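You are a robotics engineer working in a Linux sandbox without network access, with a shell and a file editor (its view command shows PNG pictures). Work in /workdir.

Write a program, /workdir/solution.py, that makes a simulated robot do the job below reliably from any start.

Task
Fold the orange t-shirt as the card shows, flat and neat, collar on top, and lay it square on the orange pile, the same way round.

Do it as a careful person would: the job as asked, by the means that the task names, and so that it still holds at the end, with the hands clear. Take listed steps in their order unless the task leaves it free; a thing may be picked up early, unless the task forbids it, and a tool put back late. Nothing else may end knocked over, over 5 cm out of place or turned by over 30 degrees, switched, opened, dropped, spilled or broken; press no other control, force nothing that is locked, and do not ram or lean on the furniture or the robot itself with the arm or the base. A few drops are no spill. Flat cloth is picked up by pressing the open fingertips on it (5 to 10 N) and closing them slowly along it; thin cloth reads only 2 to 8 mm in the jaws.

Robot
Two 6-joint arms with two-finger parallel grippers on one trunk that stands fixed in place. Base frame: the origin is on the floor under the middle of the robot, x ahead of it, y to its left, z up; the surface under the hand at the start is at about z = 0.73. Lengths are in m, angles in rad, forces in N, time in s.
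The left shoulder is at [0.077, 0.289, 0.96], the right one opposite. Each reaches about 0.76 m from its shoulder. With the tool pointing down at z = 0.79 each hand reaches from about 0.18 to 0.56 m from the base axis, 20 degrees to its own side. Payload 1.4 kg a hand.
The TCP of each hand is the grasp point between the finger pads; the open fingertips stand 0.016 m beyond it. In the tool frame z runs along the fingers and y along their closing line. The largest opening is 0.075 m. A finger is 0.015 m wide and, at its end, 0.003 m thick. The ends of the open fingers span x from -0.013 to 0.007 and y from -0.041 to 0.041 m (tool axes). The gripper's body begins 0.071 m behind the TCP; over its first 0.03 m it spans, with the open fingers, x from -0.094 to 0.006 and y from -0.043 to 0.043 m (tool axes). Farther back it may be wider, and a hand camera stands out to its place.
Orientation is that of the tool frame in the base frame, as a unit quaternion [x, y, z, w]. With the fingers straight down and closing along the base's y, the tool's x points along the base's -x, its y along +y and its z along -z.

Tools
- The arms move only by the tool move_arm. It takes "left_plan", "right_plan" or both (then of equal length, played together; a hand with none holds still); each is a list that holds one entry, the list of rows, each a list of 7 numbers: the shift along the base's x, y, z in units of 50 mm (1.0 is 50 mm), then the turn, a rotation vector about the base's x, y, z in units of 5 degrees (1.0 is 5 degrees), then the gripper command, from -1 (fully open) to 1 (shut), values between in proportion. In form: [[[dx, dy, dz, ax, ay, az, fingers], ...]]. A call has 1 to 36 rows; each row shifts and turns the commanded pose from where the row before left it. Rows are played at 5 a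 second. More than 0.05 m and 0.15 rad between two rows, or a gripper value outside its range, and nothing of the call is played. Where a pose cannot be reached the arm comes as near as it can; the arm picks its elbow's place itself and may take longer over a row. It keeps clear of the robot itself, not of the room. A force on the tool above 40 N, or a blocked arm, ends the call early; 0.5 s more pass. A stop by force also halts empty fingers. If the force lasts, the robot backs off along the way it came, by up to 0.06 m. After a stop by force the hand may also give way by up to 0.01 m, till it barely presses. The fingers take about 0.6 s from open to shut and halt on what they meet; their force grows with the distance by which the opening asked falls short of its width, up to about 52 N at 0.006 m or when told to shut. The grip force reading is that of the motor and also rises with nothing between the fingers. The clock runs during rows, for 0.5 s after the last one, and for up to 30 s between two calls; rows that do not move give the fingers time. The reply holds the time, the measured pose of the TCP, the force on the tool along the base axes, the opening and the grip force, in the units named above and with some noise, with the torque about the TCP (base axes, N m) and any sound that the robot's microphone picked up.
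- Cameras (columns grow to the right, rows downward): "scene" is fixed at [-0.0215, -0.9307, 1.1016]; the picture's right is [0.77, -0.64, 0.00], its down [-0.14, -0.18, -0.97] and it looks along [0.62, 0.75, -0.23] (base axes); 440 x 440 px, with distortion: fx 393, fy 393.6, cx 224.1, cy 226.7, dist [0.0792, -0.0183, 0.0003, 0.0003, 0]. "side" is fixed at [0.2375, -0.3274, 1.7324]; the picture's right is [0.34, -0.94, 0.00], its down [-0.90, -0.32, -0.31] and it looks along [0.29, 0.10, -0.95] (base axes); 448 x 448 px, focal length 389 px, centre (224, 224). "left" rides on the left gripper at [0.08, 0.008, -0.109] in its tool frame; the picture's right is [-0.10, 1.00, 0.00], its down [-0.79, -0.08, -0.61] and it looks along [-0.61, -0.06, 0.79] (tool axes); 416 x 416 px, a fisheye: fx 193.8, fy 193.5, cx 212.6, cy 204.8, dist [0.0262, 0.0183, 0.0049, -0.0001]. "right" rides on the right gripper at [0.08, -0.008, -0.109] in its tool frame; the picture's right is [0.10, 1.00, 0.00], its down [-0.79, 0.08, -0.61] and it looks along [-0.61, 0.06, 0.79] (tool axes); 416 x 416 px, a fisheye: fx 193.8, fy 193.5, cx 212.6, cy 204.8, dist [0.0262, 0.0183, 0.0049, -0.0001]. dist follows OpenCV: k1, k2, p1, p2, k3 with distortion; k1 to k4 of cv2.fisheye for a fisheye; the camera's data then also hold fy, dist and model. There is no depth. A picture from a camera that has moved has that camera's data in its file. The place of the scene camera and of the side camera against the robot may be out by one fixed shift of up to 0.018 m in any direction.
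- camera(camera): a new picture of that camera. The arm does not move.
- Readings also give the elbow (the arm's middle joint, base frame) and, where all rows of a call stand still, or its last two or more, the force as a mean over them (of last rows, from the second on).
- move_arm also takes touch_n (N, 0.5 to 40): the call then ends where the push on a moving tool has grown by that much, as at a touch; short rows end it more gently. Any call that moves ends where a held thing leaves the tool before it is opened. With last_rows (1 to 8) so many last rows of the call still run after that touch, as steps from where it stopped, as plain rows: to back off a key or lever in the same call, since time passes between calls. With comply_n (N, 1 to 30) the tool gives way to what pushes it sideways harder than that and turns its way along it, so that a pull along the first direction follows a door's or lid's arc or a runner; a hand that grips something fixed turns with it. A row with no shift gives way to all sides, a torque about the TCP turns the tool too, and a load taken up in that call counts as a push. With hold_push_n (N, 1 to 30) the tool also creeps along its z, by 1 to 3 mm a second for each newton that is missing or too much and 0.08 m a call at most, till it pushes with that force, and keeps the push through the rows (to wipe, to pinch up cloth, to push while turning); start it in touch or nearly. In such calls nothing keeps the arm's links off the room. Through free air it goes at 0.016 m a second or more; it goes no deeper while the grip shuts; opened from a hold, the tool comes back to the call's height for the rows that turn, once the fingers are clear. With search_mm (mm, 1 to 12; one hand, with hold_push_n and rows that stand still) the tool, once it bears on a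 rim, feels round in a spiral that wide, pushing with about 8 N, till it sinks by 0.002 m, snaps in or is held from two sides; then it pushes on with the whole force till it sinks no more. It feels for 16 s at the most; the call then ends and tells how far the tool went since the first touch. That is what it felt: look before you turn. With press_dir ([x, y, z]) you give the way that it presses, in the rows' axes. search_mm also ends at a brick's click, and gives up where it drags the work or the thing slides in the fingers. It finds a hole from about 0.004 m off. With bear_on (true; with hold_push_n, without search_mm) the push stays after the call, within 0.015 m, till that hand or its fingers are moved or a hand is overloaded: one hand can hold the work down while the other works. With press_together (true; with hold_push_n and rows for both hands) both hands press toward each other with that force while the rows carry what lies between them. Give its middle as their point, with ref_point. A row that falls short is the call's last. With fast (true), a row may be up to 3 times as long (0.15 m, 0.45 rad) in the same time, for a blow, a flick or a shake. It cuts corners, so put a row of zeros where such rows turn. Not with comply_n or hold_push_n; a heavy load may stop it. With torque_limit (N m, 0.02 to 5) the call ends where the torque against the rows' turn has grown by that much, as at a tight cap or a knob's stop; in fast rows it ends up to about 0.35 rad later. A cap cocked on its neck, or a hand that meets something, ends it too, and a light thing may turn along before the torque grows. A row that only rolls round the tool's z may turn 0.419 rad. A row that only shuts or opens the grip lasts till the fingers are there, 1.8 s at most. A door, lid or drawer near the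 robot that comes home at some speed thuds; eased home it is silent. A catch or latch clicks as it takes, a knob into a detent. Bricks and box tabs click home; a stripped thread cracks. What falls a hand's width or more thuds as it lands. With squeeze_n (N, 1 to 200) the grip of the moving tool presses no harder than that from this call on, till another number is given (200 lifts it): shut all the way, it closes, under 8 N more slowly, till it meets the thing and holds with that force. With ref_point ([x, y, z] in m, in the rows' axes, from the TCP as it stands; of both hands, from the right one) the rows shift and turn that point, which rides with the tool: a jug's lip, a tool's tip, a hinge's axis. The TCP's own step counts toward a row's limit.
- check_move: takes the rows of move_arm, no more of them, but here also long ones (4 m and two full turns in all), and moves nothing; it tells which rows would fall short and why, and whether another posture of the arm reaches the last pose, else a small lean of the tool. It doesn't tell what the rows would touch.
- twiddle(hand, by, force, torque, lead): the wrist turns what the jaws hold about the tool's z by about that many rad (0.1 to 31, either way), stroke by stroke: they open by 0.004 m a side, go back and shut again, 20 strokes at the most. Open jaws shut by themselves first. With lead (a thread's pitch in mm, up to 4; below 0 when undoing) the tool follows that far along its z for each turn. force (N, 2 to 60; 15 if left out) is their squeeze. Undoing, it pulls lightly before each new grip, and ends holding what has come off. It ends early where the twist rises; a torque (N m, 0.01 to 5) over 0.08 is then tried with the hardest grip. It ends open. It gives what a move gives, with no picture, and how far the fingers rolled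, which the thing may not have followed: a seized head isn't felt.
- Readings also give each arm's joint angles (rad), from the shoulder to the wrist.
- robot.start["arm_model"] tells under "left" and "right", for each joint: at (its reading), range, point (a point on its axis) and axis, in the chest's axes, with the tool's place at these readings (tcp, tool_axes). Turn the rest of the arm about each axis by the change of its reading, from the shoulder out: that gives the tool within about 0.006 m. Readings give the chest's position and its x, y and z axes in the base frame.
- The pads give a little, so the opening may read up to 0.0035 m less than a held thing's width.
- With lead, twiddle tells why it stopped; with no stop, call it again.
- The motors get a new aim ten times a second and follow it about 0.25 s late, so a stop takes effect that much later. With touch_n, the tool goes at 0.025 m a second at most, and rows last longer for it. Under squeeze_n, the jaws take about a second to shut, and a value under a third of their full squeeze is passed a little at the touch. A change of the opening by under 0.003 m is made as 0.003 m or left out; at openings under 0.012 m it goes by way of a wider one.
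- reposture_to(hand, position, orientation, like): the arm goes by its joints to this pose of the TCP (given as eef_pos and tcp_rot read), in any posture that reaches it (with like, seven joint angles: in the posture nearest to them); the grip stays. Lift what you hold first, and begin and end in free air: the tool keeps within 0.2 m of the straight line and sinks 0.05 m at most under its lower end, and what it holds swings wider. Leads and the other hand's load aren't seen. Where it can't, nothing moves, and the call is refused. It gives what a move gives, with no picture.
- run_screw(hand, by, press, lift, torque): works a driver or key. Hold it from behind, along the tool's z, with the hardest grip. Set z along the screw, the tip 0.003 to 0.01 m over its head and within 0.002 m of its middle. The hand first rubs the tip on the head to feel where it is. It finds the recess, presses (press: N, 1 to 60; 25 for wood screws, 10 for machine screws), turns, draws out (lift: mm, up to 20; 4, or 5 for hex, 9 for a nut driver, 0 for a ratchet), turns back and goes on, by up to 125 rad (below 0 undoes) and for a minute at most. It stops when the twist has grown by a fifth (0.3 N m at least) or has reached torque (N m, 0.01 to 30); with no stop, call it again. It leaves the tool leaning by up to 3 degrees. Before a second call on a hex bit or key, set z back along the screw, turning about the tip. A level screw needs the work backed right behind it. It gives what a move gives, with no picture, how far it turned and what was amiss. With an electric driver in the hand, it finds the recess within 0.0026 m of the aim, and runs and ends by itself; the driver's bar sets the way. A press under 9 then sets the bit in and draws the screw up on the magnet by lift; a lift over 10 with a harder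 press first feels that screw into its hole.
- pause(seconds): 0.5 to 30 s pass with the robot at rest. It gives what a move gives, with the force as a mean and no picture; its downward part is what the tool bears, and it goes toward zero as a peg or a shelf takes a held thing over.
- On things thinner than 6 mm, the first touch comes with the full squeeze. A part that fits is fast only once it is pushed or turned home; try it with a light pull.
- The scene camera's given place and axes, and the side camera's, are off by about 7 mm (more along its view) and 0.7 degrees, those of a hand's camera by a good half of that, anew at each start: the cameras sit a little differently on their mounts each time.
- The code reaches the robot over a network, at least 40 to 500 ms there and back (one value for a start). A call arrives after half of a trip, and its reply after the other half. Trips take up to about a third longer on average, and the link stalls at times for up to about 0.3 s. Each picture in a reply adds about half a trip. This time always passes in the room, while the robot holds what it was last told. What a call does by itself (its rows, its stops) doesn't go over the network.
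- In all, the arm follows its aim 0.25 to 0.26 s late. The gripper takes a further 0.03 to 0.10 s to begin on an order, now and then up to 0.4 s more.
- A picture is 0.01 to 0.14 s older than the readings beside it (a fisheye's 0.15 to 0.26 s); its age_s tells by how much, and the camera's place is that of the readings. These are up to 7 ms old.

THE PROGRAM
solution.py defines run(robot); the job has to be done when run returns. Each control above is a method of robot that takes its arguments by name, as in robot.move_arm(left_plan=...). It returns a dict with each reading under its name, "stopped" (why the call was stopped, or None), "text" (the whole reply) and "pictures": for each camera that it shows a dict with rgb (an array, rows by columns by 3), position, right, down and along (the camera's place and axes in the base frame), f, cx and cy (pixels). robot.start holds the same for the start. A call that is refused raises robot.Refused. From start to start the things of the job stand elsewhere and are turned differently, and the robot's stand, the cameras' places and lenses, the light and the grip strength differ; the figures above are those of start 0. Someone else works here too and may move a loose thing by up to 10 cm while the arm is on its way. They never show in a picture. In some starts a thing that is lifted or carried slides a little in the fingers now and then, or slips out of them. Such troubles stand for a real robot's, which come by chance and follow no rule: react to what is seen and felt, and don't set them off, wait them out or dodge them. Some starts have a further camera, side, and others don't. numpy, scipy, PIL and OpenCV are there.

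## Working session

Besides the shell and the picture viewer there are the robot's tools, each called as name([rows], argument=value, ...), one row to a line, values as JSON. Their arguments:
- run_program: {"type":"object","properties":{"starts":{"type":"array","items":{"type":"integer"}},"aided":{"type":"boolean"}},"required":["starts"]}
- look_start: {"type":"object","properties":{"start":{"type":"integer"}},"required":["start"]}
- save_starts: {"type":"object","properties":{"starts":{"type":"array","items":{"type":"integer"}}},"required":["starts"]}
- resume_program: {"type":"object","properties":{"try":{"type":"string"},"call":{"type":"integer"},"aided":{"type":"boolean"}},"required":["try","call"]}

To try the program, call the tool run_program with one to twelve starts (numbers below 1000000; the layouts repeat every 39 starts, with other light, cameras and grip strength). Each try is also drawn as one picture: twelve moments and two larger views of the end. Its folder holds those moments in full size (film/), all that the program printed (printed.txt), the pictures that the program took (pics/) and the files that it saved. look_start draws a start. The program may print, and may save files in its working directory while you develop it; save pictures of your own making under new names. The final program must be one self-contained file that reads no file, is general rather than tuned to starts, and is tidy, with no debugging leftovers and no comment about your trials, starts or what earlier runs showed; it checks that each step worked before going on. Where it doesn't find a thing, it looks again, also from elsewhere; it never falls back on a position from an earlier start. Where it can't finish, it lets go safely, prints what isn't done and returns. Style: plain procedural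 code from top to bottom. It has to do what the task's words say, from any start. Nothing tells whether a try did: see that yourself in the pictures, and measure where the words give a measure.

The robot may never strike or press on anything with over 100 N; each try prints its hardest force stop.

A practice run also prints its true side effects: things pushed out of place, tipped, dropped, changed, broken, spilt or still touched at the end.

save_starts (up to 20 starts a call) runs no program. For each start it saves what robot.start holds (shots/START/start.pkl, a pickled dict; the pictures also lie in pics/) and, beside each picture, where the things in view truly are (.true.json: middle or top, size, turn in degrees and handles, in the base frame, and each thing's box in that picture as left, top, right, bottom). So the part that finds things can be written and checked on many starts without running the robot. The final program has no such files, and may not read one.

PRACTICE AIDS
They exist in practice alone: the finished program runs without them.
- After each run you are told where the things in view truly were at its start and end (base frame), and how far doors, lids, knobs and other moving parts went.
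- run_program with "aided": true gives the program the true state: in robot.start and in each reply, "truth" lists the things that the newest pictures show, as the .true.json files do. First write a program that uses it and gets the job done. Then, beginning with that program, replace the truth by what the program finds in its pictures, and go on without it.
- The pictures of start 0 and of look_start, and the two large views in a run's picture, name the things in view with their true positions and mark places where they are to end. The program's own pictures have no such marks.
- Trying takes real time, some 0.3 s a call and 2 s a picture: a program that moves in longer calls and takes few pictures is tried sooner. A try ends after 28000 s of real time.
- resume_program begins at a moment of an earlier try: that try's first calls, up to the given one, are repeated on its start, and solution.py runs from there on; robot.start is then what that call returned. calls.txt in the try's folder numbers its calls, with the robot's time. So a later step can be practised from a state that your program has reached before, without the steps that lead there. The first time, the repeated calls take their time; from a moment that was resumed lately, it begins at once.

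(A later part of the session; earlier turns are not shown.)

View /tmp/a.png

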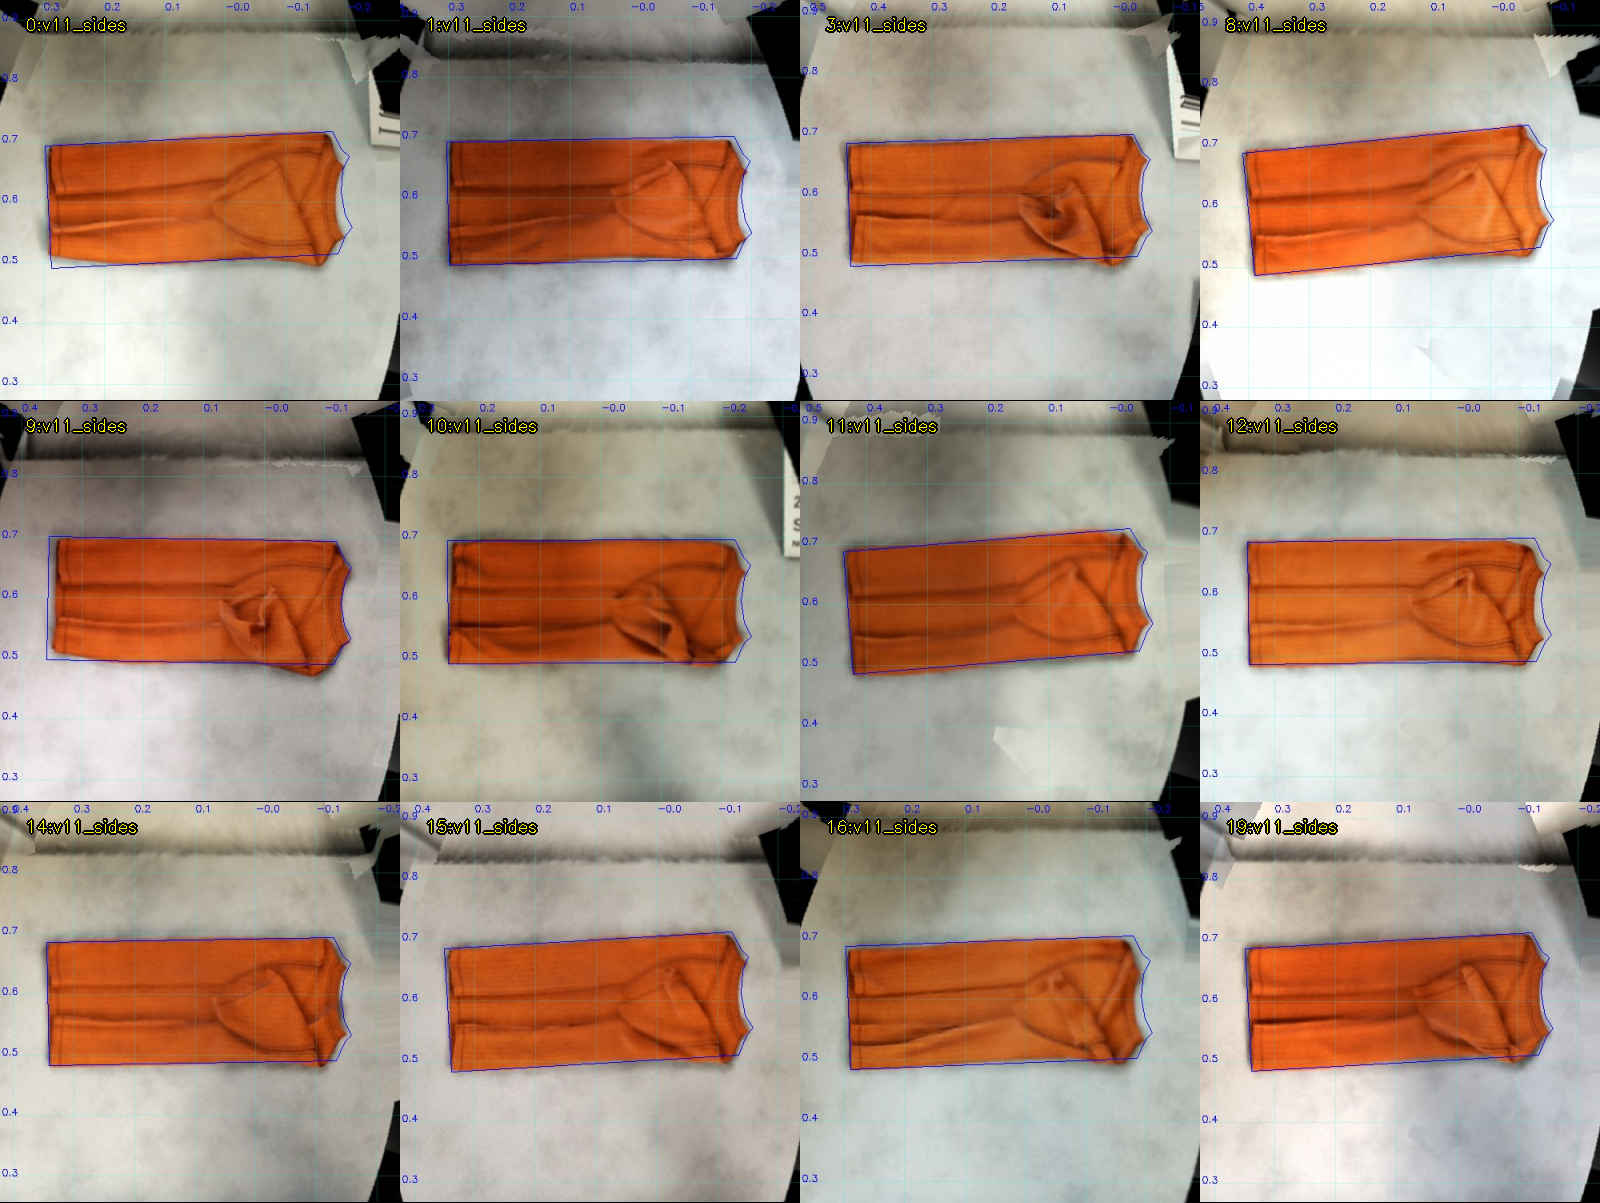

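View /tmp/b.png

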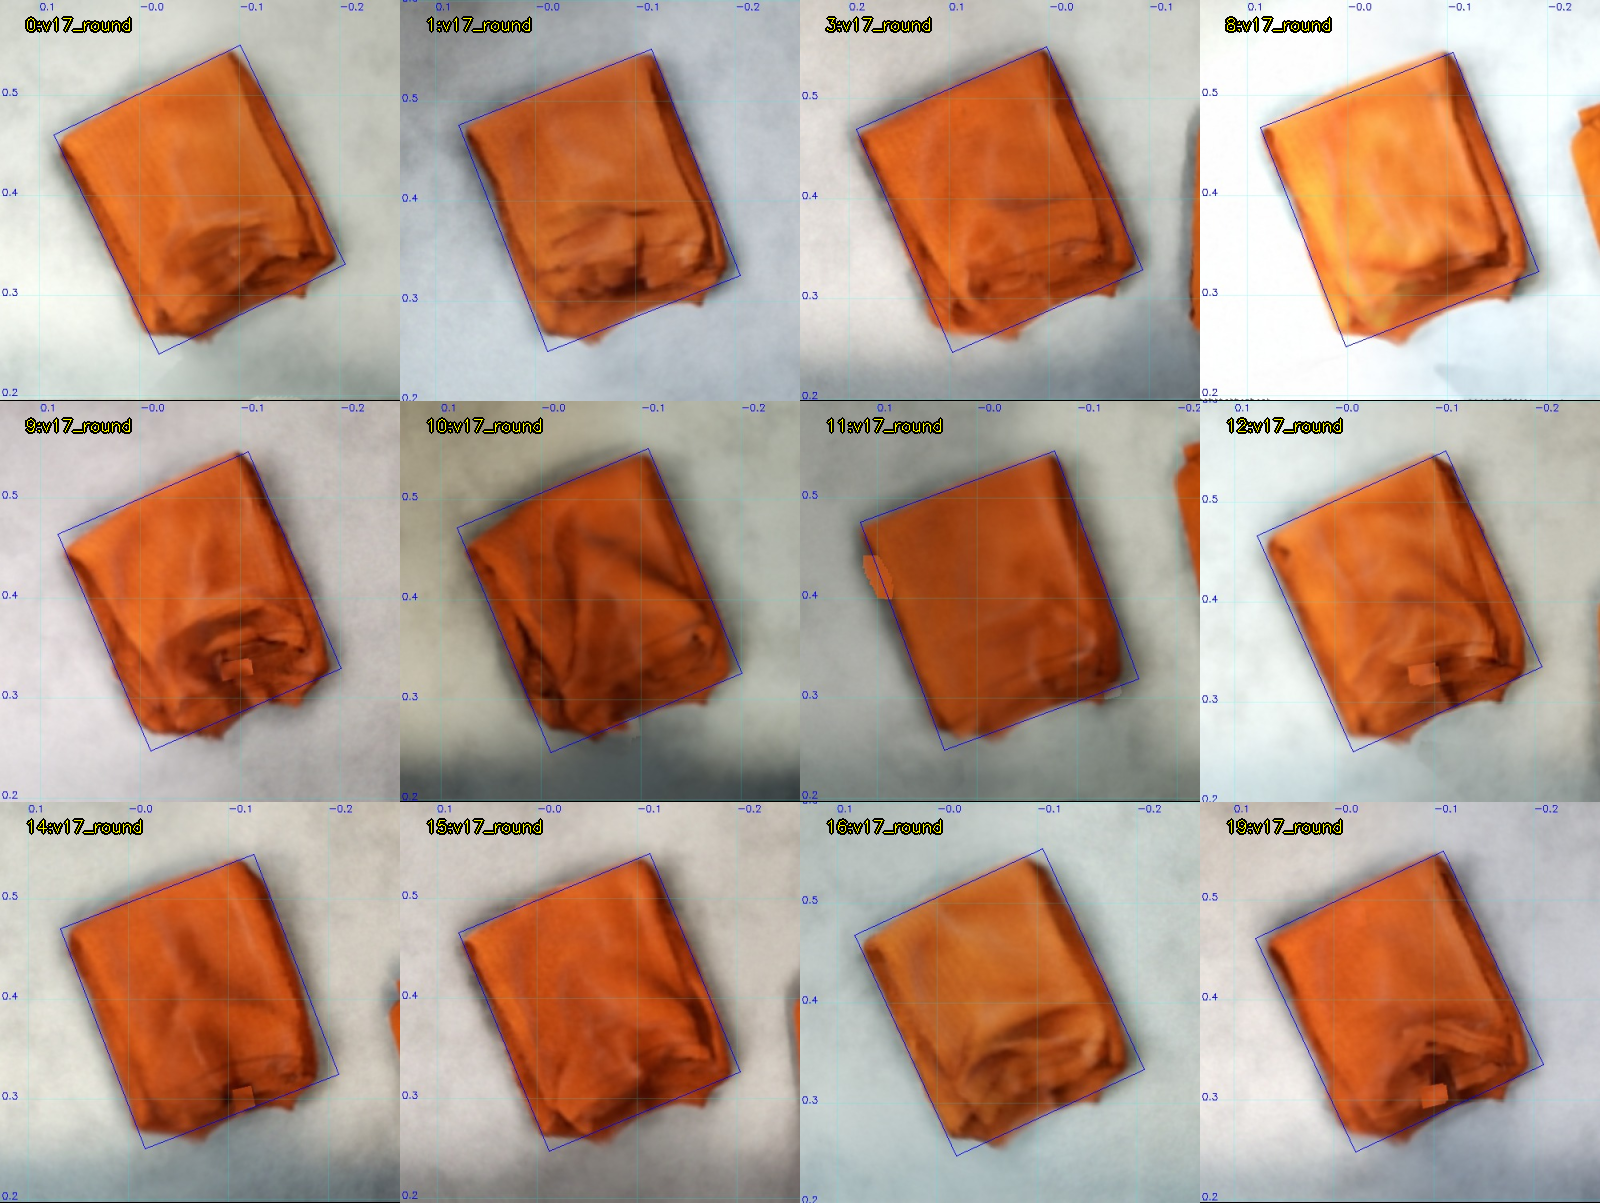

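```bash
cd /workdir; ls; wc -l src/*.py dev/*.py
```

```text
dev
pics
runs
shots
solution.py
src
start0
   484 src/a_core.py
   121 src/b_hands.py
    36 dev/cam.py
    16 dev/dbg.py
    41 dev/e1.py
    55 dev/e2.py
    61 dev/e3.py
    82 dev/e4.py
    87 dev/e5.py
   131 dev/e6.py
   152 dev/e7.py
   183 dev/e8.py
   221 dev/e9.py
    14 dev/e_cal.py
    41 dev/fitcam.py
    41 dev/fitjoint.py
    60 dev/fitjoint2.py
    18 dev/gap.py
    18 dev/ghost.py
    45 dev/harness.py
    25 dev/kin.py
    14 dev/lag.py
    60 dev/lib.py
    40 dev/mock.py
    17 dev/off.py
    20 dev/pilefit.py
    14 dev/reach4.py
    59 dev/refit.py
    15 dev/sheet.py
    49 dev/stereo.py
    19 dev/sysid.py
    17 dev/t_cal.py
     9 dev/t_cal2.py
    22 dev/tips.py
    21 dev/tl.py
    15 dev/truths.py
  2323 total
```

```bash
cd /workdir; cat src/a_core.py
```

```text
"""Fold the orange t-shirt as the card shows and lay it on the orange pile."""
import re
from types import SimpleNamespace

import cv2
import numpy as np
from scipy.optimize import least_squares
from scipy.spatial.transform import Rotation as Rot

HANDS = ('left', 'right')
SIDE = {'left': 1, 'right': -1}
UP = np.array([0.0, 0.0, 1.0])
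TABLE = 0.73
CLOTH = 0.003

# The arm: link lengths, and the wrist's centre and the fingertips in the tool frame.
SHOULDER_OUT, UPPER_ARM, FOREARM, WRIST_LINK, ELBOW_OFFSET = 0.02, 0.264, 0.2524, 0.074, 0.24
WRIST = np.array([-0.044, 0.0, -0.1666])
TIP = np.array([0.003, 0.0, 0.016])
OPEN_TIPS = np.array([[0.006, -0.0393, 0.016], [0.006, 0.0393, 0.016]])
BODY = np.array([[x, y, -0.075] for x in (-0.094, 0.006) for y in (-0.043, 0.043)])
PLATE = 0.165, 0.89
WIDEST = 0.075
STIFFNESS = np.array([80, 80, 80, 20, 10, 10])
FRICTION = np.radians([0.3, 1.05, 0.85, 0.75, 0.5, 0.65])

# Half of the flat shirt's outline: along it from the middle of the hem, and across it.
HALF = [(0, 0.182), (0.296, 0.182), (0.282, 0.221), (0.383, 0.285), (0.451, 0.169),
        (0.489, 0.07), (0.5, 0.059), (0.489, 0.037)]
OUTLINE = np.array(HALF + [(0.484, 0)] + [(x, -y) for x, y in HALF[::-1]])

# An arm's error: six joint offsets, four joints' sag per N m, a shift, and its camera's mount.
ERROR_MEAN = np.r_[0, -0.032, 0.04, 0, 0, 0, 0.0012, -0.0036, 0.0128, 0.018, 0, 0, 0.0025, 0, 0, 0, 0, -0.002, 0]
ERROR_SPREAD = np.r_[0.015, 0.025, 0.025, 0.06, 0.03, 0.04, 0.002, 0.002, 0.005, 0.008, 0.004, 0.008, 0.005,
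                     [0.004] * 3, [0.006] * 3]

S = SimpleNamespace()


class Failed(Exception):
    """A step did not work and cannot be made good."""


# ---------------------------------------------------------------- the arms

def unit(v):
    return np.asarray(v, float) / max(np.linalg.norm(v), 1e-9)


def turn(rotvec):
    return Rot.from_rotvec(rotvec).as_matrix()


def rotvec(matrix):
    return Rot.from_matrix(matrix).as_rotvec()


def tool(yaw=0.0, tilt=0.0, toward=0.0):
    """Fingers down and closing along y, turned by yaw, then tilted to point toward a bearing (degrees)."""
    a = np.radians(toward)
    lean = turn(np.radians(tilt) * np.array([np.sin(a), -np.cos(a), 0]))
    return lean @ turn(np.radians(yaw) * UP) @ np.diag([-1.0, 1.0, -1.0])


def bearing(hand, point):
    """The direction from the arm's base to a point, in degrees."""
    d = np.asarray(point)[:2] - S.base[hand][:2]
    return np.degrees(np.arctan2(d[1], d[0]))


def chain(hand, p, R):
    """The joints' places and axes at a TCP pose, and the room left to the arm's limits (m)."""
    wrist = p + R @ WRIST
    out = unit((wrist - S.base[hand]) * [1, 1, 0])
    pitch = np.cross(UP, out)
    link = unit(R[:, 2] - (R[:, 2] @ pitch) * pitch)
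    shoulder = S.base[hand] + SHOULDER_OUT * out
    fourth = wrist - WRIST_LINK * link
    d = fourth - shoulder
    span = np.linalg.norm(d)
    cosine = (UPPER_ARM ** 2 + span ** 2 - FOREARM ** 2) / (2 * UPPER_ARM * span)
    rise = np.arctan2(d[2], d @ out) + np.arccos(np.clip(cosine, -1, 1))
    elbow = shoulder + UPPER_ARM * (np.cos(rise) * out + np.sin(rise) * UP)
    fore = unit(fourth - elbow)
    bend = np.arctan2(np.cross(fore, link) @ pitch, fore @ link) - ELBOW_OFFSET
    across = np.cross(pitch, link)
    roll = np.arccos(np.clip(R[:, 0] @ across, -1, 1))
    room = min(UPPER_ARM + FOREARM - span, 0.15 * (1.536 - abs(bend)), 0.15 * (2.059 - roll))
    points = np.array([S.base[hand], shoulder, elbow, fourth, wrist, wrist])
    return points, np.array([UP, pitch, pitch, pitch, across, R[:, 2]]), room


def joint_basis(hand, p, R):
    """How each joint's offset and sag shifts and turns the tool at this pose (6 x 10)."""
    points, axes, _ = chain(hand, p, R)
    twists = np.hstack([np.cross(axes, p - points), axes])
    centres = np.array([(points[1] + points[2]) / 2, (points[2] + points[3]) / 2, points[4],
                        p + R @ [-0.04, 0, -0.08]])
    weights = -9.81 * np.outer([1.3, 1.0, 0.85, 0.7], UP)
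    loads = [np.cross(centres[j - 1:] - points[j], weights[j - 1:]).sum(0) @ axes[j] for j in range(1, 5)]
    return np.vstack([twists, twists[1:5] * np.array(loads)[:, None]]).T


def error_basis(hand, p, R):
    """The same, with shifts counted from the middle of the work, and a free shift (6 x 13)."""
    return np.hstack([joint_basis(hand, p, R) - S.middle[hand], np.eye(6, 3)])


def true_pose(hand, p, R):
    """Where the fingertips really are when the TCP reads p, R."""
    e = error_basis(hand, p, R) @ S.error[hand][:13]
    R = turn(e[3:]) @ R
    return p + e[:3] + R @ TIP, R


def read_pose(hand, tip, R):
    """What the TCP has to read for the fingertips to be at tip, R."""
    p, Q = np.asarray(tip, float) - R @ TIP, R
    for _ in range(2):
        e = error_basis(hand, p, Q) @ S.error[hand][:13]
        p, Q = np.asarray(tip) - R @ TIP - e[:3], turn(-e[3:]) @ R
    return p, Q


def room(hand, tip, R):
    """What a pose leaves to the arm's limits and, for the hand's body, wrist and camera, to the table and the robot."""
    parts = tip + (np.vstack([BODY, WRIST, S.mount[hand][0]]) - TIP) @ R.T
    clear = np.minimum(parts[:, 2] - TABLE, np.maximum(parts[:, 0] - PLATE[0], parts[:, 2] - PLATE[1]))
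    return min(chain(hand, *read_pose(hand, tip, R))[2], (clear - [0, 0, 0, 0, 0.04, 0.02]).min())


def reachable(hand, tip, R, axes=None):
    """The orientation nearest to R in which the fingertips reach a place with room to spare."""
    axes = [[np.cos(a), np.sin(a), 0] for a in np.radians(np.arange(0, 360, 30))] if axes is None else axes
    best = room(hand, tip, R), R
    for angle in np.radians(np.arange(3, 76, 3)):
        if best[0] < 0.018:
            options = [turn(angle * np.asarray(axis)) @ R for axis in axes]
            best = max([best] + [(room(hand, tip, Q), Q) for Q in options], key=lambda option: option[0])
    return best[1]


def reading(hand):
    return np.array(S.now[hand + '_eef_pos']), Rot.from_quat(S.now[hand + '_tcp_rot']).as_matrix()


def where(hand):
    return true_pose(hand, *reading(hand))


def width(hand):
    return S.now[hand + '_grip_width']


def begin(robot):
    S.robot, S.now = robot, robot.start
    S.base, S.middle, S.mount, S.error, S.aim, S.opening, S.goal = ({} for _ in range(7))
    for hand in HANDS:
        model, picture = robot.start['arm_model'][hand], robot.start['pictures'][hand]
        S.base[hand] = np.array([*model['point'][0][:2], model['point'][1][2]]) + robot.start['chest position']
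        S.middle[hand] = joint_basis(hand, np.array([0.35, 0.15 * SIDE[hand], 0.85]), tool())
        S.middle[hand][3:] = 0
        p, R = reading(hand)
        S.mount[hand] = R.T @ (picture['position'] - p), R.T @ camera_axes(picture)
        S.error[hand] = ERROR_MEAN * 0
        S.aim[hand] = p, R
        S.opening[hand] = WIDEST
        S.goal[hand] = (*where(hand), WIDEST, 0.0)


def play(steps):
    """Send each hand's list of (TCP place, orientation, opening) as rows. One stop is passed over, a second is not."""
    todo, stops = list(zip(*steps.values())), 0
    while todo:
        rows, owners = {hand: [] for hand in steps}, []
        for index, poses in enumerate(todo):
            shifts = [np.r_[(p - S.aim[hand][0]) / 0.05, np.degrees(rotvec(R @ S.aim[hand][1].T)) / 5]
                      for hand, (p, R, _) in zip(steps, poses)]
            parts = 1 + int(max(max(np.linalg.norm(d[:3]) / 0.99, np.linalg.norm(d[3:]) / 1.7) for d in shifts))
            if len(owners) + parts > 36:
                break
            owners += [index] * parts
            for hand, shift, (p, R, opening) in zip(steps, shifts, poses):
                rows[hand] += [[*map(float, shift / parts), float(np.clip(1 - 2 * opening / WIDEST, -1, 1))]] * parts
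                S.aim[hand], S.opening[hand] = (p, R), opening
        S.now = S.robot.move_arm(**{hand + '_plan': [rows[hand]] for hand in steps})
        trace(steps)
        for hand in steps:
            if S.now['stopped'] or hand + ' hand out of reach' in S.now['text']:
                S.aim[hand] = reading(hand)
        stopped = re.search(r'stopped in row (\d+)', S.now['text'])
        if stopped and 'left the tool' not in S.now['text']:
            stops += 1
        if stops > 1:
            raise Failed('an arm was stopped: ' + S.now['stopped'])
        todo = todo[owners[min(int(stopped.group(1)), len(owners)) - 1] + 1 if stopped else owners[-1] + 1:]


def jacobian(hand, p, R):
    points, axes, _ = chain(hand, p, R)
    return np.hstack([np.cross(axes, p - points), axes]).T


def joint_change(hand, old, new):
    """The change of the joint angles between two TCP poses that lie close together."""
    twist = np.r_[new[0] - old[0], rotvec(new[1] @ old[1].T)]
    return np.linalg.lstsq(jacobian(hand, *old), twist, rcond=1e-3)[0]


def give(hand, p, R, push):
    """How far the joints give way when the fingertips push down with a force."""
    points, axes, _ = chain(hand, p, R)
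    return -push * np.cross(axes, p + R @ TIP - points)[:, 2] / STIFFNESS


def move(paths, speed=0.22, rest=0):
    """Lead the fingertips through waypoints (place, orientation, opening, push); None keeps the last one's."""
    at, last, lead, bounds, steps = {}, {}, {}, {}, {}
    for hand in paths:
        at[hand], last[hand], steps[hand] = (*where(hand), S.opening[hand], S.goal[hand][3]), reading(hand), []
        lead[hand] = joint_change(hand, last[hand], S.aim[hand]) - give(hand, *last[hand], S.goal[hand][3])
        bounds[hand] = np.clip(lead[hand], -1.6 * FRICTION, -FRICTION), np.clip(lead[hand], FRICTION, 1.6 * FRICTION)
    for waypoints in zip(*paths.values()):
        for hand, given in zip(paths, waypoints):
            tip, R, opening, push = (old if new is None else np.asarray(new, float)
                                     for old, new in zip(S.goal[hand], (*given, None, None, None)))
            S.goal[hand] = tip, reachable(hand, tip, R), opening, push
        spin = {hand: rotvec(S.goal[hand][1] @ at[hand][1].T) for hand in paths}
        count = int(np.ceil(max(max(np.linalg.norm(S.goal[hand][0] - at[hand][0]) / (0.2 * speed),
                                    np.linalg.norm(spin[hand]) / 0.13, abs(S.goal[hand][3] - at[hand][3]) / 4.1, 1)
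                                for hand in paths)))
        for hand in paths:
            (p0, R0, w0, f0), (p1, _, w1, f1) = at[hand], S.goal[hand]
            for t in np.arange(1, count + 1) / count:
                p, R = read_pose(hand, p0 + t * (p1 - p0), turn(t * spin[hand]) @ R0)
                lead[hand] = np.clip(lead[hand] + 2 * joint_change(hand, last[hand], (p, R)), *bounds[hand])
                ahead = jacobian(hand, p, R) @ (lead[hand] + give(hand, p, R, f0 + t * (f1 - f0)))
                steps[hand].append((p + ahead[:3], turn(ahead[3:]) @ R, float(w0 + t * (w1 - w0))))
                last[hand] = p, R
            at[hand] = S.goal[hand]
    for hand in paths:
        steps[hand] += steps[hand][-1:] * rest
    play(steps)


def settle(hands, tolerance=0.003, tries=2):
    """Work off what the soft joints leave between the fingertips and their goals."""
    for _ in range(tries):
        off = [hand for hand in hands if np.linalg.norm(where(hand)[0] - S.goal[hand][0]) > tolerance]
        if off:
            move({hand: [S.goal[hand]] for hand in off}, rest=1)


# ---------------------------------------------------------------- the cameras

def camera_axes(picture):
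    return np.array([picture['right'], picture['down'], picture['along']]).T


def lens_angle(picture, t):
    k = picture['dist']
    return 1 + t ** 2 * (k[0] + t ** 2 * (k[1] + t ** 2 * (k[2] + t ** 2 * k[3])))


def rays(picture, pixels):
    """Directions in the camera's frame through the pixels of a hand's fisheye."""
    d = (np.asarray(pixels, float) - [picture['cx'], picture['cy']]) / [picture['f'], picture['fy']]
    r = np.maximum(np.linalg.norm(d, axis=-1), 1e-9)
    t = r.copy()
    for _ in range(15):
        t = r / lens_angle(picture, t)
    return np.concatenate([d * (np.sin(t) / r)[..., None], np.cos(t)[..., None]], -1)


def pixels(picture, d):
    """Pixels of directions in the camera's frame."""
    r = np.maximum(np.hypot(d[..., 0], d[..., 1]), 1e-9)
    t = np.minimum(np.arctan2(r, d[..., 2]), 1.7)
    scale = (t * lens_angle(picture, t) / r)[..., None]
    return d[..., :2] * scale * [picture['f'], picture['fy']] + [picture['cx'], picture['cy']]


def orange(rgb):
    """How orange each pixel is: 0 for the table, 1 for cloth."""
    r, g, b = np.moveaxis(rgb.astype(np.float32), -1, 0)
    return np.clip(np.minimum.reduce([((r - b) / (r + 8) - 0.25) / 0.5, (r - 35) / 30, (r / (g + 1) - 1.0) / 0.3]), 0, 1)


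def make_view(hand, picture):
    """A hand's picture with its cloth, what the robot hides of the table, and the cloth's rim."""
    rgb = picture['rgb']
    cloth = orange(rgb)
    rows, columns = np.indices(cloth.shape)
    hidden = ((rgb.max(-1) < 75) & (cloth < 0.3)).astype(np.uint8)
    hidden = cv2.dilate(cv2.morphologyEx(hidden, cv2.MORPH_OPEN, np.ones((2, 2))), np.ones((7, 7))) > 0
    hidden |= np.hypot(columns - picture['cx'], rows - picture['cy']) > 1.11 * picture['f']
    hidden[:3] = hidden[-3:] = hidden[:, :3] = hidden[:, -3:] = True
    fine = (cv2.resize(cloth, None, fx=4, fy=4, interpolation=cv2.INTER_LINEAR) > 0.5).astype(np.uint8)
    contours = cv2.findContours(fine, cv2.RETR_EXTERNAL, cv2.CHAIN_APPROX_NONE)[0]
    rim = np.vstack([np.zeros((0, 2))] + [(c[::8, 0] + 0.5) / 4 for c in contours if cv2.contourArea(c) > 16 * 60])
    rim = rim[~hidden[rim[:, 1].astype(int), rim[:, 0].astype(int)]]
    R = camera_axes(picture) @ S.mount[hand][1].T
    R = Rot.from_matrix(R).as_matrix()
    p = picture['position'] - R @ S.mount[hand][0]
    return SimpleNamespace(hand=hand, picture=picture, cloth=cloth, hidden=hidden, rim=rays(picture, rim),
                           p=p, R=R, basis=error_basis(hand, p, R))


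def take(*hands):
    return [make_view(hand, S.robot.camera(camera=hand)['pictures'][hand]) for hand in hands]


def mount(hand, error):
    return S.mount[hand][0] + error[13:16], turn(error[16:19]) @ S.mount[hand][1]


def eye(view, error=None):
    """The true place and axes of the camera that took a view."""
    error = S.error[view.hand] if error is None else error
    e = view.basis @ error[:13]
    R = turn(e[3:]) @ view.R
    place, axes = mount(view.hand, error)
    return view.p + e[:3] + R @ place, R @ axes


def on_plane(place, directions, z):
    """Where rays meet a level plane, and how many radians of the view a metre there fills."""
    down = np.maximum(-directions[:, 2], 0.05)
    distance = (place[2] - z) / down
    return place[:2] + directions[:, :2] * distance[:, None], np.minimum(1, 1.5 * down) / distance


def rim_points(view, z=TABLE + CLOTH):
    place, axes = eye(view)
    return on_plane(place, view.rim @ axes.T, z)


def sample(view, image, points):
    """An image of the view looked up at points of the room (rows x columns x 3)."""
    place, axes = eye(view)
    uv = pixels(view.picture, (points - place) @ axes).astype(np.float32) - 0.5
    return cv2.remap(image, uv[..., 0], uv[..., 1], cv2.INTER_LINEAR, borderMode=cv2.BORDER_REPLICATE)


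def plan_view(views, xy, z=TABLE + CLOTH):
    """For a grid of points on a level plane: how orange the views show them, and whether any shows them."""
    points = np.concatenate([xy, np.full(xy.shape[:2] + (1,), z)], -1)
    total, weight = np.zeros(xy.shape[:2]), np.zeros(xy.shape[:2])
    for view in views:
        d = points - eye(view)[0]
        w = (1 - sample(view, view.hidden.astype(np.float32), points)) * (d[..., 2] / (d ** 2).sum(-1)) ** 4
        total += w * sample(view, view.cloth, points)
        weight += w
    return total / np.maximum(weight, 1e-9), weight > 1e-3


def grid(x0, x1, y0, y1, step):
    return np.stack(np.meshgrid(np.arange(x0, x1, step), np.arange(y0, y1, step), indexing='ij'), -1)


# ---------------------------------------------------------------- the flat shirt, and the arms' errors

def spin2(angle):
    return np.array([[np.cos(angle), -np.sin(angle)], [np.sin(angle), np.cos(angle)]])


def placed(frame, local):
    """Points of a frame (x, y, angle) on the table, in the base frame."""
    return np.asarray(local, float) @ spin2(frame[2]).T + frame[:2]


def local_to(frame, points):
    return (np.asarray(points, float) - frame[:2]) @ spin2(frame[2])


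def outline_distance(outline, points):
    """Signed distance of points from an outline; below 0 inside."""
    edges = np.roll(outline, -1, 0) - outline
    dx, dy = points[:, :1] - outline[:, 0], points[:, 1:] - outline[:, 1]
    t = np.clip((dx * edges[:, 0] + dy * edges[:, 1]) / (edges ** 2).sum(1), 0, 1)
    distance = np.sqrt(((dx - t * edges[:, 0]) ** 2 + (dy - t * edges[:, 1]) ** 2).min(1))
    crossed = ((dy < 0) != (dy < edges[:, 1])) & ((dx * edges[:, 1] - dy * edges[:, 0]) * edges[:, 1] < 0)
    return np.where(crossed.sum(1) % 2, -distance, distance)


def spot(views, outline, angles, z=TABLE + CLOTH, allowed=None):
    """The frame in which an outline best covers the orange in the views, and how well it does."""
    step, middle = 0.01, (outline.min(0) + outline.max(0)) / 2
    xy, patch = grid(-0.3, 1.2, -1.1, 1.0, step), grid(-0.4, 0.4001, -0.4, 0.4001, step)
    cloth, seen = plan_view(views, xy, z)
    evidence = np.where(seen, 2 * cloth - 1, 0).astype(np.float32)
    centres = xy[40:-40, 40:-40]
    best = (-np.inf, None)
    for angle in angles:
        d = outline_distance(outline, patch.reshape(-1, 2) @ spin2(angle) + middle).reshape(patch.shape[:2])
        template = np.where(d < 0, 1, np.where(d < 0.04, -1, 0)).astype(np.float32)
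        score = cv2.matchTemplate(evidence, template, cv2.TM_CCORR) / np.abs(template).sum()
        if allowed:
            score[~allowed(centres)] = -1
        i, j = np.unravel_index(score.argmax(), score.shape)
        if score[i, j] > best[0]:
            best = score[i, j], np.r_[centres[i, j] - spin2(angle) @ middle, angle]
    return best[1], best[0]


def rim_of(views, z):
    """The cloth's rim on a level plane as the views show it from fairly near."""
    points, fill = map(np.concatenate, zip(*[rim_points(view, z) for view in views]))
    return points[fill > 1.5]


def refine(points, outline, frame):
    """The frame in which an outline fits the rim points near it best."""
    for gate in (0.03, 0.015):
        near = points[np.abs(outline_distance(outline, local_to(frame, points))) < gate]
        if len(near) > 20:
            frame = least_squares(lambda f: outline_distance(outline, local_to(f, near)), frame,
                                  loss='cauchy', f_scale=gate / 5, x_scale=[1, 1, 4]).x
    return frame


def edge(points, a, b, gate=0.03):
    """The two ends of the straight edge that the rim shows near the line from a to b, or None."""
    a, b = np.asarray(a, float), np.asarray(b, float)
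    along = unit(b - a)
    across = np.array([-along[1], along[0]])
    t, d = (points - a) @ along / np.linalg.norm(b - a), (points - a) @ across
    near = (t > 0) & (t < 1) & (np.abs(d) < gate)
    if near.sum() < 8:
        return None
    t, d = t[near], d[near]
    ends = least_squares(lambda e: np.r_[e[0] + t * (e[1] - e[0]) - d, 0.2 * (e[1] - e[0])], [np.median(d)] * 2,
                         loss='cauchy', f_scale=0.003).x
    return np.array([a + ends[0] * across, b + ends[1] * across])


def find_fingertips(view):
    """The pixels of the two open fingertips in a view."""
    place, axes = S.mount[view.hand]
    found = []
    for u, v in np.round(pixels(view.picture, (OPEN_TIPS - place) @ axes)).astype(int):
        window = cv2.resize(view.picture['rgb'][v - 20:v + 20, u - 20:u + 20], None, fx=4, fy=4,
                            interpolation=cv2.INTER_CUBIC).max(-1).astype(float)
        dark = window < 0.5 * (np.percentile(window, 3) + np.percentile(window, 40))
        labels = cv2.connectedComponents(dark.astype(np.uint8))[1]
        rows, columns = np.nonzero(labels == np.bincount(np.r_[0, labels[-1][labels[-1] > 0]]).argmax())
        found.append(np.array([columns[rows <= rows.min() + 3].mean() + 0.5, rows.min()]) / 4 + [u - 20, v - 20])
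    return np.array(found)


def calibrate(views, frame):
    """Fit both arms' errors and the shirt's frame so that all views agree on its outline; return frame and misses."""
    tips = {hand: np.median([find_fingertips(v) for v in views if v.hand == hand], 0) for hand in HANDS}
    lens = {v.hand: v.picture for v in views}
    size = len(ERROR_MEAN)

    def errors(x):
        return dict(zip(HANDS, ERROR_MEAN + x[3:].reshape(2, size) * ERROR_SPREAD))

    def misses(x, rims):
        error, out = errors(x), []
        for view, rim in zip(views, rims):
            place, axes = eye(view, error[view.hand])
            points, fill = on_plane(place, rim @ axes.T, TABLE + CLOTH)
            out.append(np.array([outline_distance(OUTLINE, local_to(frame + 0.02 * x[:3], points)), np.minimum(0.3 * fill, 1.5)]))
        return out

    def residuals(x, rims, weights, scale):
        miss = np.hstack(misses(x, rims))[0] * weights
        out = [np.sign(miss) * np.sqrt(np.log1p((miss / scale) ** 2)) * scale / max(scale, 0.004), x[3:]]
        for hand, error in errors(x).items():
            place, axes = mount(hand, error)
            out.append((pixels(lens[hand], (OPEN_TIPS - place) @ axes) - tips[hand]).ravel() / 0.5)
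        return np.concatenate(out)

    x = np.zeros(3 + 2 * size)
    everything = [view.rim for view in views]
    for gate, scale, stride in ((0.09, 0.025, 6), (0.08, 0.015, 5), (0.04, 0.008, 4), (0.02, 0.004, 3), (0.012, 0.002, 2)):
        rims = [rim[(np.abs(miss) < gate) & (weight > 0.35)][::stride]
                for rim, (miss, weight) in zip(everything, misses(x, everything))]
        x = least_squares(residuals, x, args=(rims, np.hstack(misses(x, rims))[1], scale), max_nfev=10).x
    S.error = errors(x)
    left = [np.abs(miss * weight)[np.abs(miss) < 0.04] for miss, weight in misses(x, everything)]
    return frame + 0.02 * x[:3], np.array([np.median(m) if len(m) > 20 else np.nan for m in left])
```

```bash
cd /workdir; cat src/b_hands.py
```

```text
# ---------------------------------------------------------------- looking and handling

def at_height(xy, z):
    return np.array([xy[0], xy[1], z])


def facing(hand, lean=0.0, yaw=0.0):
    """Closing along x with the camera outboard, leaning toward the other hand, then turned by yaw (degrees)."""
    return tool(yaw - 90 * SIDE[hand], lean, yaw - 90 * SIDE[hand])


def level(hand, xy, R, z=TABLE + CLOTH):
    """R, tilted about its closing line as far as it takes to reach a place with both fingertips level."""
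    return reachable(hand, at_height(xy, z), R, [R[:, 1], -R[:, 1]])


def survey():
    """Look at the flat shirt from many postures and learn the arms' errors from its outline."""
    move({hand: [((0.36, 0.17 * SIDE[hand], 0.99), tool(0, 10), WIDEST)] for hand in HANDS}, rest=3)
    views = take(*HANDS)
    frame, cover = spot(views, OUTLINE, np.radians(np.arange(-180, 180, 6)))
    middle = np.clip(placed(frame, [0.25, 0])[1], -0.1, 0.1)
    for x, y, z, yaw, tilt, toward in ((0.31, 0.12, 0.84, 0, 0, 0), (0.43, 0.16, 0.86, 45, 12, -20),
                                      (0.56, 0.17, 1.05, 0, 50, -10), (0.58, 0.13, 0.86, -15, 35, -15),
                                      (0.46, 0.24, 0.88, -45, 0, 0), (0.31, 0.17, 0.87, -95, 0, 0),
                                      (0.42, 0.19, 0.97, -90, 15, -90)):
        move({hand: [((x, middle + s * y, z), tool(s * yaw, tilt, s * toward))] for hand, s in SIDE.items()}, rest=3)
        views += take(*HANDS)
    frame, misses = calibrate(views, frame)
    note('survey', frame, cover, np.round(np.array(misses) * 1e3, 1), *[S.error[h] for h in HANDS])
    return frame, views


def raised(hand, z=0.82):
    """A waypoint straight above the fingertips."""
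    return at_height(where(hand)[0], max(where(hand)[0][2], z)), None, None, 0


def look(centre):
    """Pictures of both hands from above a place on the table."""
    x = np.clip(centre[0], 0.3, 0.5)
    move({hand: [raised(hand), ((x, centre[1] + 0.19 * s, 0.97), facing(hand, 15), WIDEST)] for hand, s in SIDE.items()},
         speed=0.24, rest=3)
    return take(*HANDS)


def touch_down(grips, opening, push):
    """Set the fingertips down at their (place, orientation) and press."""
    move({hand: [(tip + 0.08 * UP, R, opening, 0), (tip + 0.035 * UP,), (tip + 0.018 * UP,), (tip + 0.013 * UP,)]
          for hand, (tip, R) in grips.items()}, rest=1)
    settle(grips, 0.004, 1)
    move({hand: [(tip + 0.006 * UP,), (tip,), (None, None, None, push)] for hand, (tip, R) in grips.items()}, rest=1)


def holding(hands):
    return all(width(hand) > 0.0012 for hand in hands)


def pinch(grips, opening, push=7):
    """Press the open fingertips on the cloth, close them slowly along it and lift; tell whether all hands hold it."""
    touch_down(grips, opening, push)
    note('DOWN', [(h, np.round((where(h)[0] - grips[h][0]) * 1e3).tolist()) for h in grips])
    play({hand: [(S.aim[hand][0] - 0.0004 * (k % 2) * UP, S.aim[hand][1], w)
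                 for k, w in enumerate([*np.linspace(opening, 0, 6)[1:], 0, 0], 1)] for hand in grips})
    note('PINCH', [(h, np.round((where(h)[0] - grips[h][0]) * 1e3).tolist(), width(h), S.now[h + '_finger_force']) for h in grips])
    start = {hand: where(hand)[0] for hand in grips}
    move({hand: [(tip, None, 0, 2), (tip + 0.002 * UP, None, 0, 0), (tip + 0.006 * UP,), (tip + 0.018 * UP,)]
          for hand, tip in start.items()}, rest=1)
    note('HELD', [(h, width(h), S.now[h + '_finger_force']) for h in grips])
    return holding(grips)


def let_go(hands, onward, opening=0.04, sweep=0.0):
    """Open with the trailing finger at rest, let it sweep the pinched edge onward, and lift the fingers clear."""
    paths = {}
    for hand in hands:
        tip, R = S.goal[hand][:2]
        aside = R[:, 1] * np.sign(R[:, 1] @ onward) * opening / 2
        end = tip + aside + sweep * np.asarray(onward)
        paths[hand] = [(tip + t * aside, R, t * opening, 0) for t in (0.35, 0.7, 1)] + [(end,), (end + 0.01 * UP,), (end + 0.06 * UP,)]
    move(paths, speed=0.09 if sweep > 0.02 else 0.15)


def frame_at(centre, angle, local_centre):
    return np.r_[np.asarray(centre) - spin2(angle) @ local_centre, angle]


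def slide(frame, middle, stops, spots, z, lean=0.0):
    """Slide the cloth under shut fingertips at its spots (place, orientation), its middle going through stops."""
    def pose(hand, at):
        spot, R = spots[hand]
        inward = turn([-SIDE[hand] * np.radians(lean), 0, 0])
        return at_height(placed(at, spot), z), inward @ turn((at[2] - frame[2]) * UP) @ R

    touch_down({hand: pose(hand, frame) for hand in spots}, 0, 4)
    last, frames = np.r_[placed(frame, middle), frame[2]], []
    for stop in np.array(stops):
        count = int(np.ceil(abs(stop[2] - last[2]) / 0.125 + 0.001))
        frames += [frame_at((x, y), angle, middle) for x, y, angle in np.linspace(last, stop, count + 1)[1:]]
        last = stop
    move({hand: [pose(hand, at) for at in frames] for hand in spots}, speed=0.18, rest=1)
    tips = {hand: at_height(where(hand)[0], z) for hand in spots}
    move({hand: [(tip + 0.005 * UP, None, None, 0), (tip + 0.04 * UP,), (tip + [0, 0.05 * SIDE[hand], 0.07],)]
          for hand, tip in tips.items()})
    return frames[-1]


def locate(views, outline, guess, z=TABLE + CLOTH):
    """The frame of an outline that should lie near a guess, how well it covers the cloth, and the cloth's rim."""
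    centre = placed(guess, (outline.min(0) + outline.max(0)) / 2)
    frame, cover = spot(views, outline, guess[2] + np.radians(np.arange(-40, 41, 4)), z,
                        lambda xy: np.linalg.norm(xy - centre, axis=-1) < 0.15)
    points = rim_of(views, z)
    return refine(points, outline, frame), cover, points


def crossing(one, other):
    """Where two lines, each given by two points, cross."""
    return one[0] + np.linalg.solve(np.array([one[1] - one[0], other[0] - other[1]]).T, other[0] - one[0])[0] * (one[1] - one[0])
```

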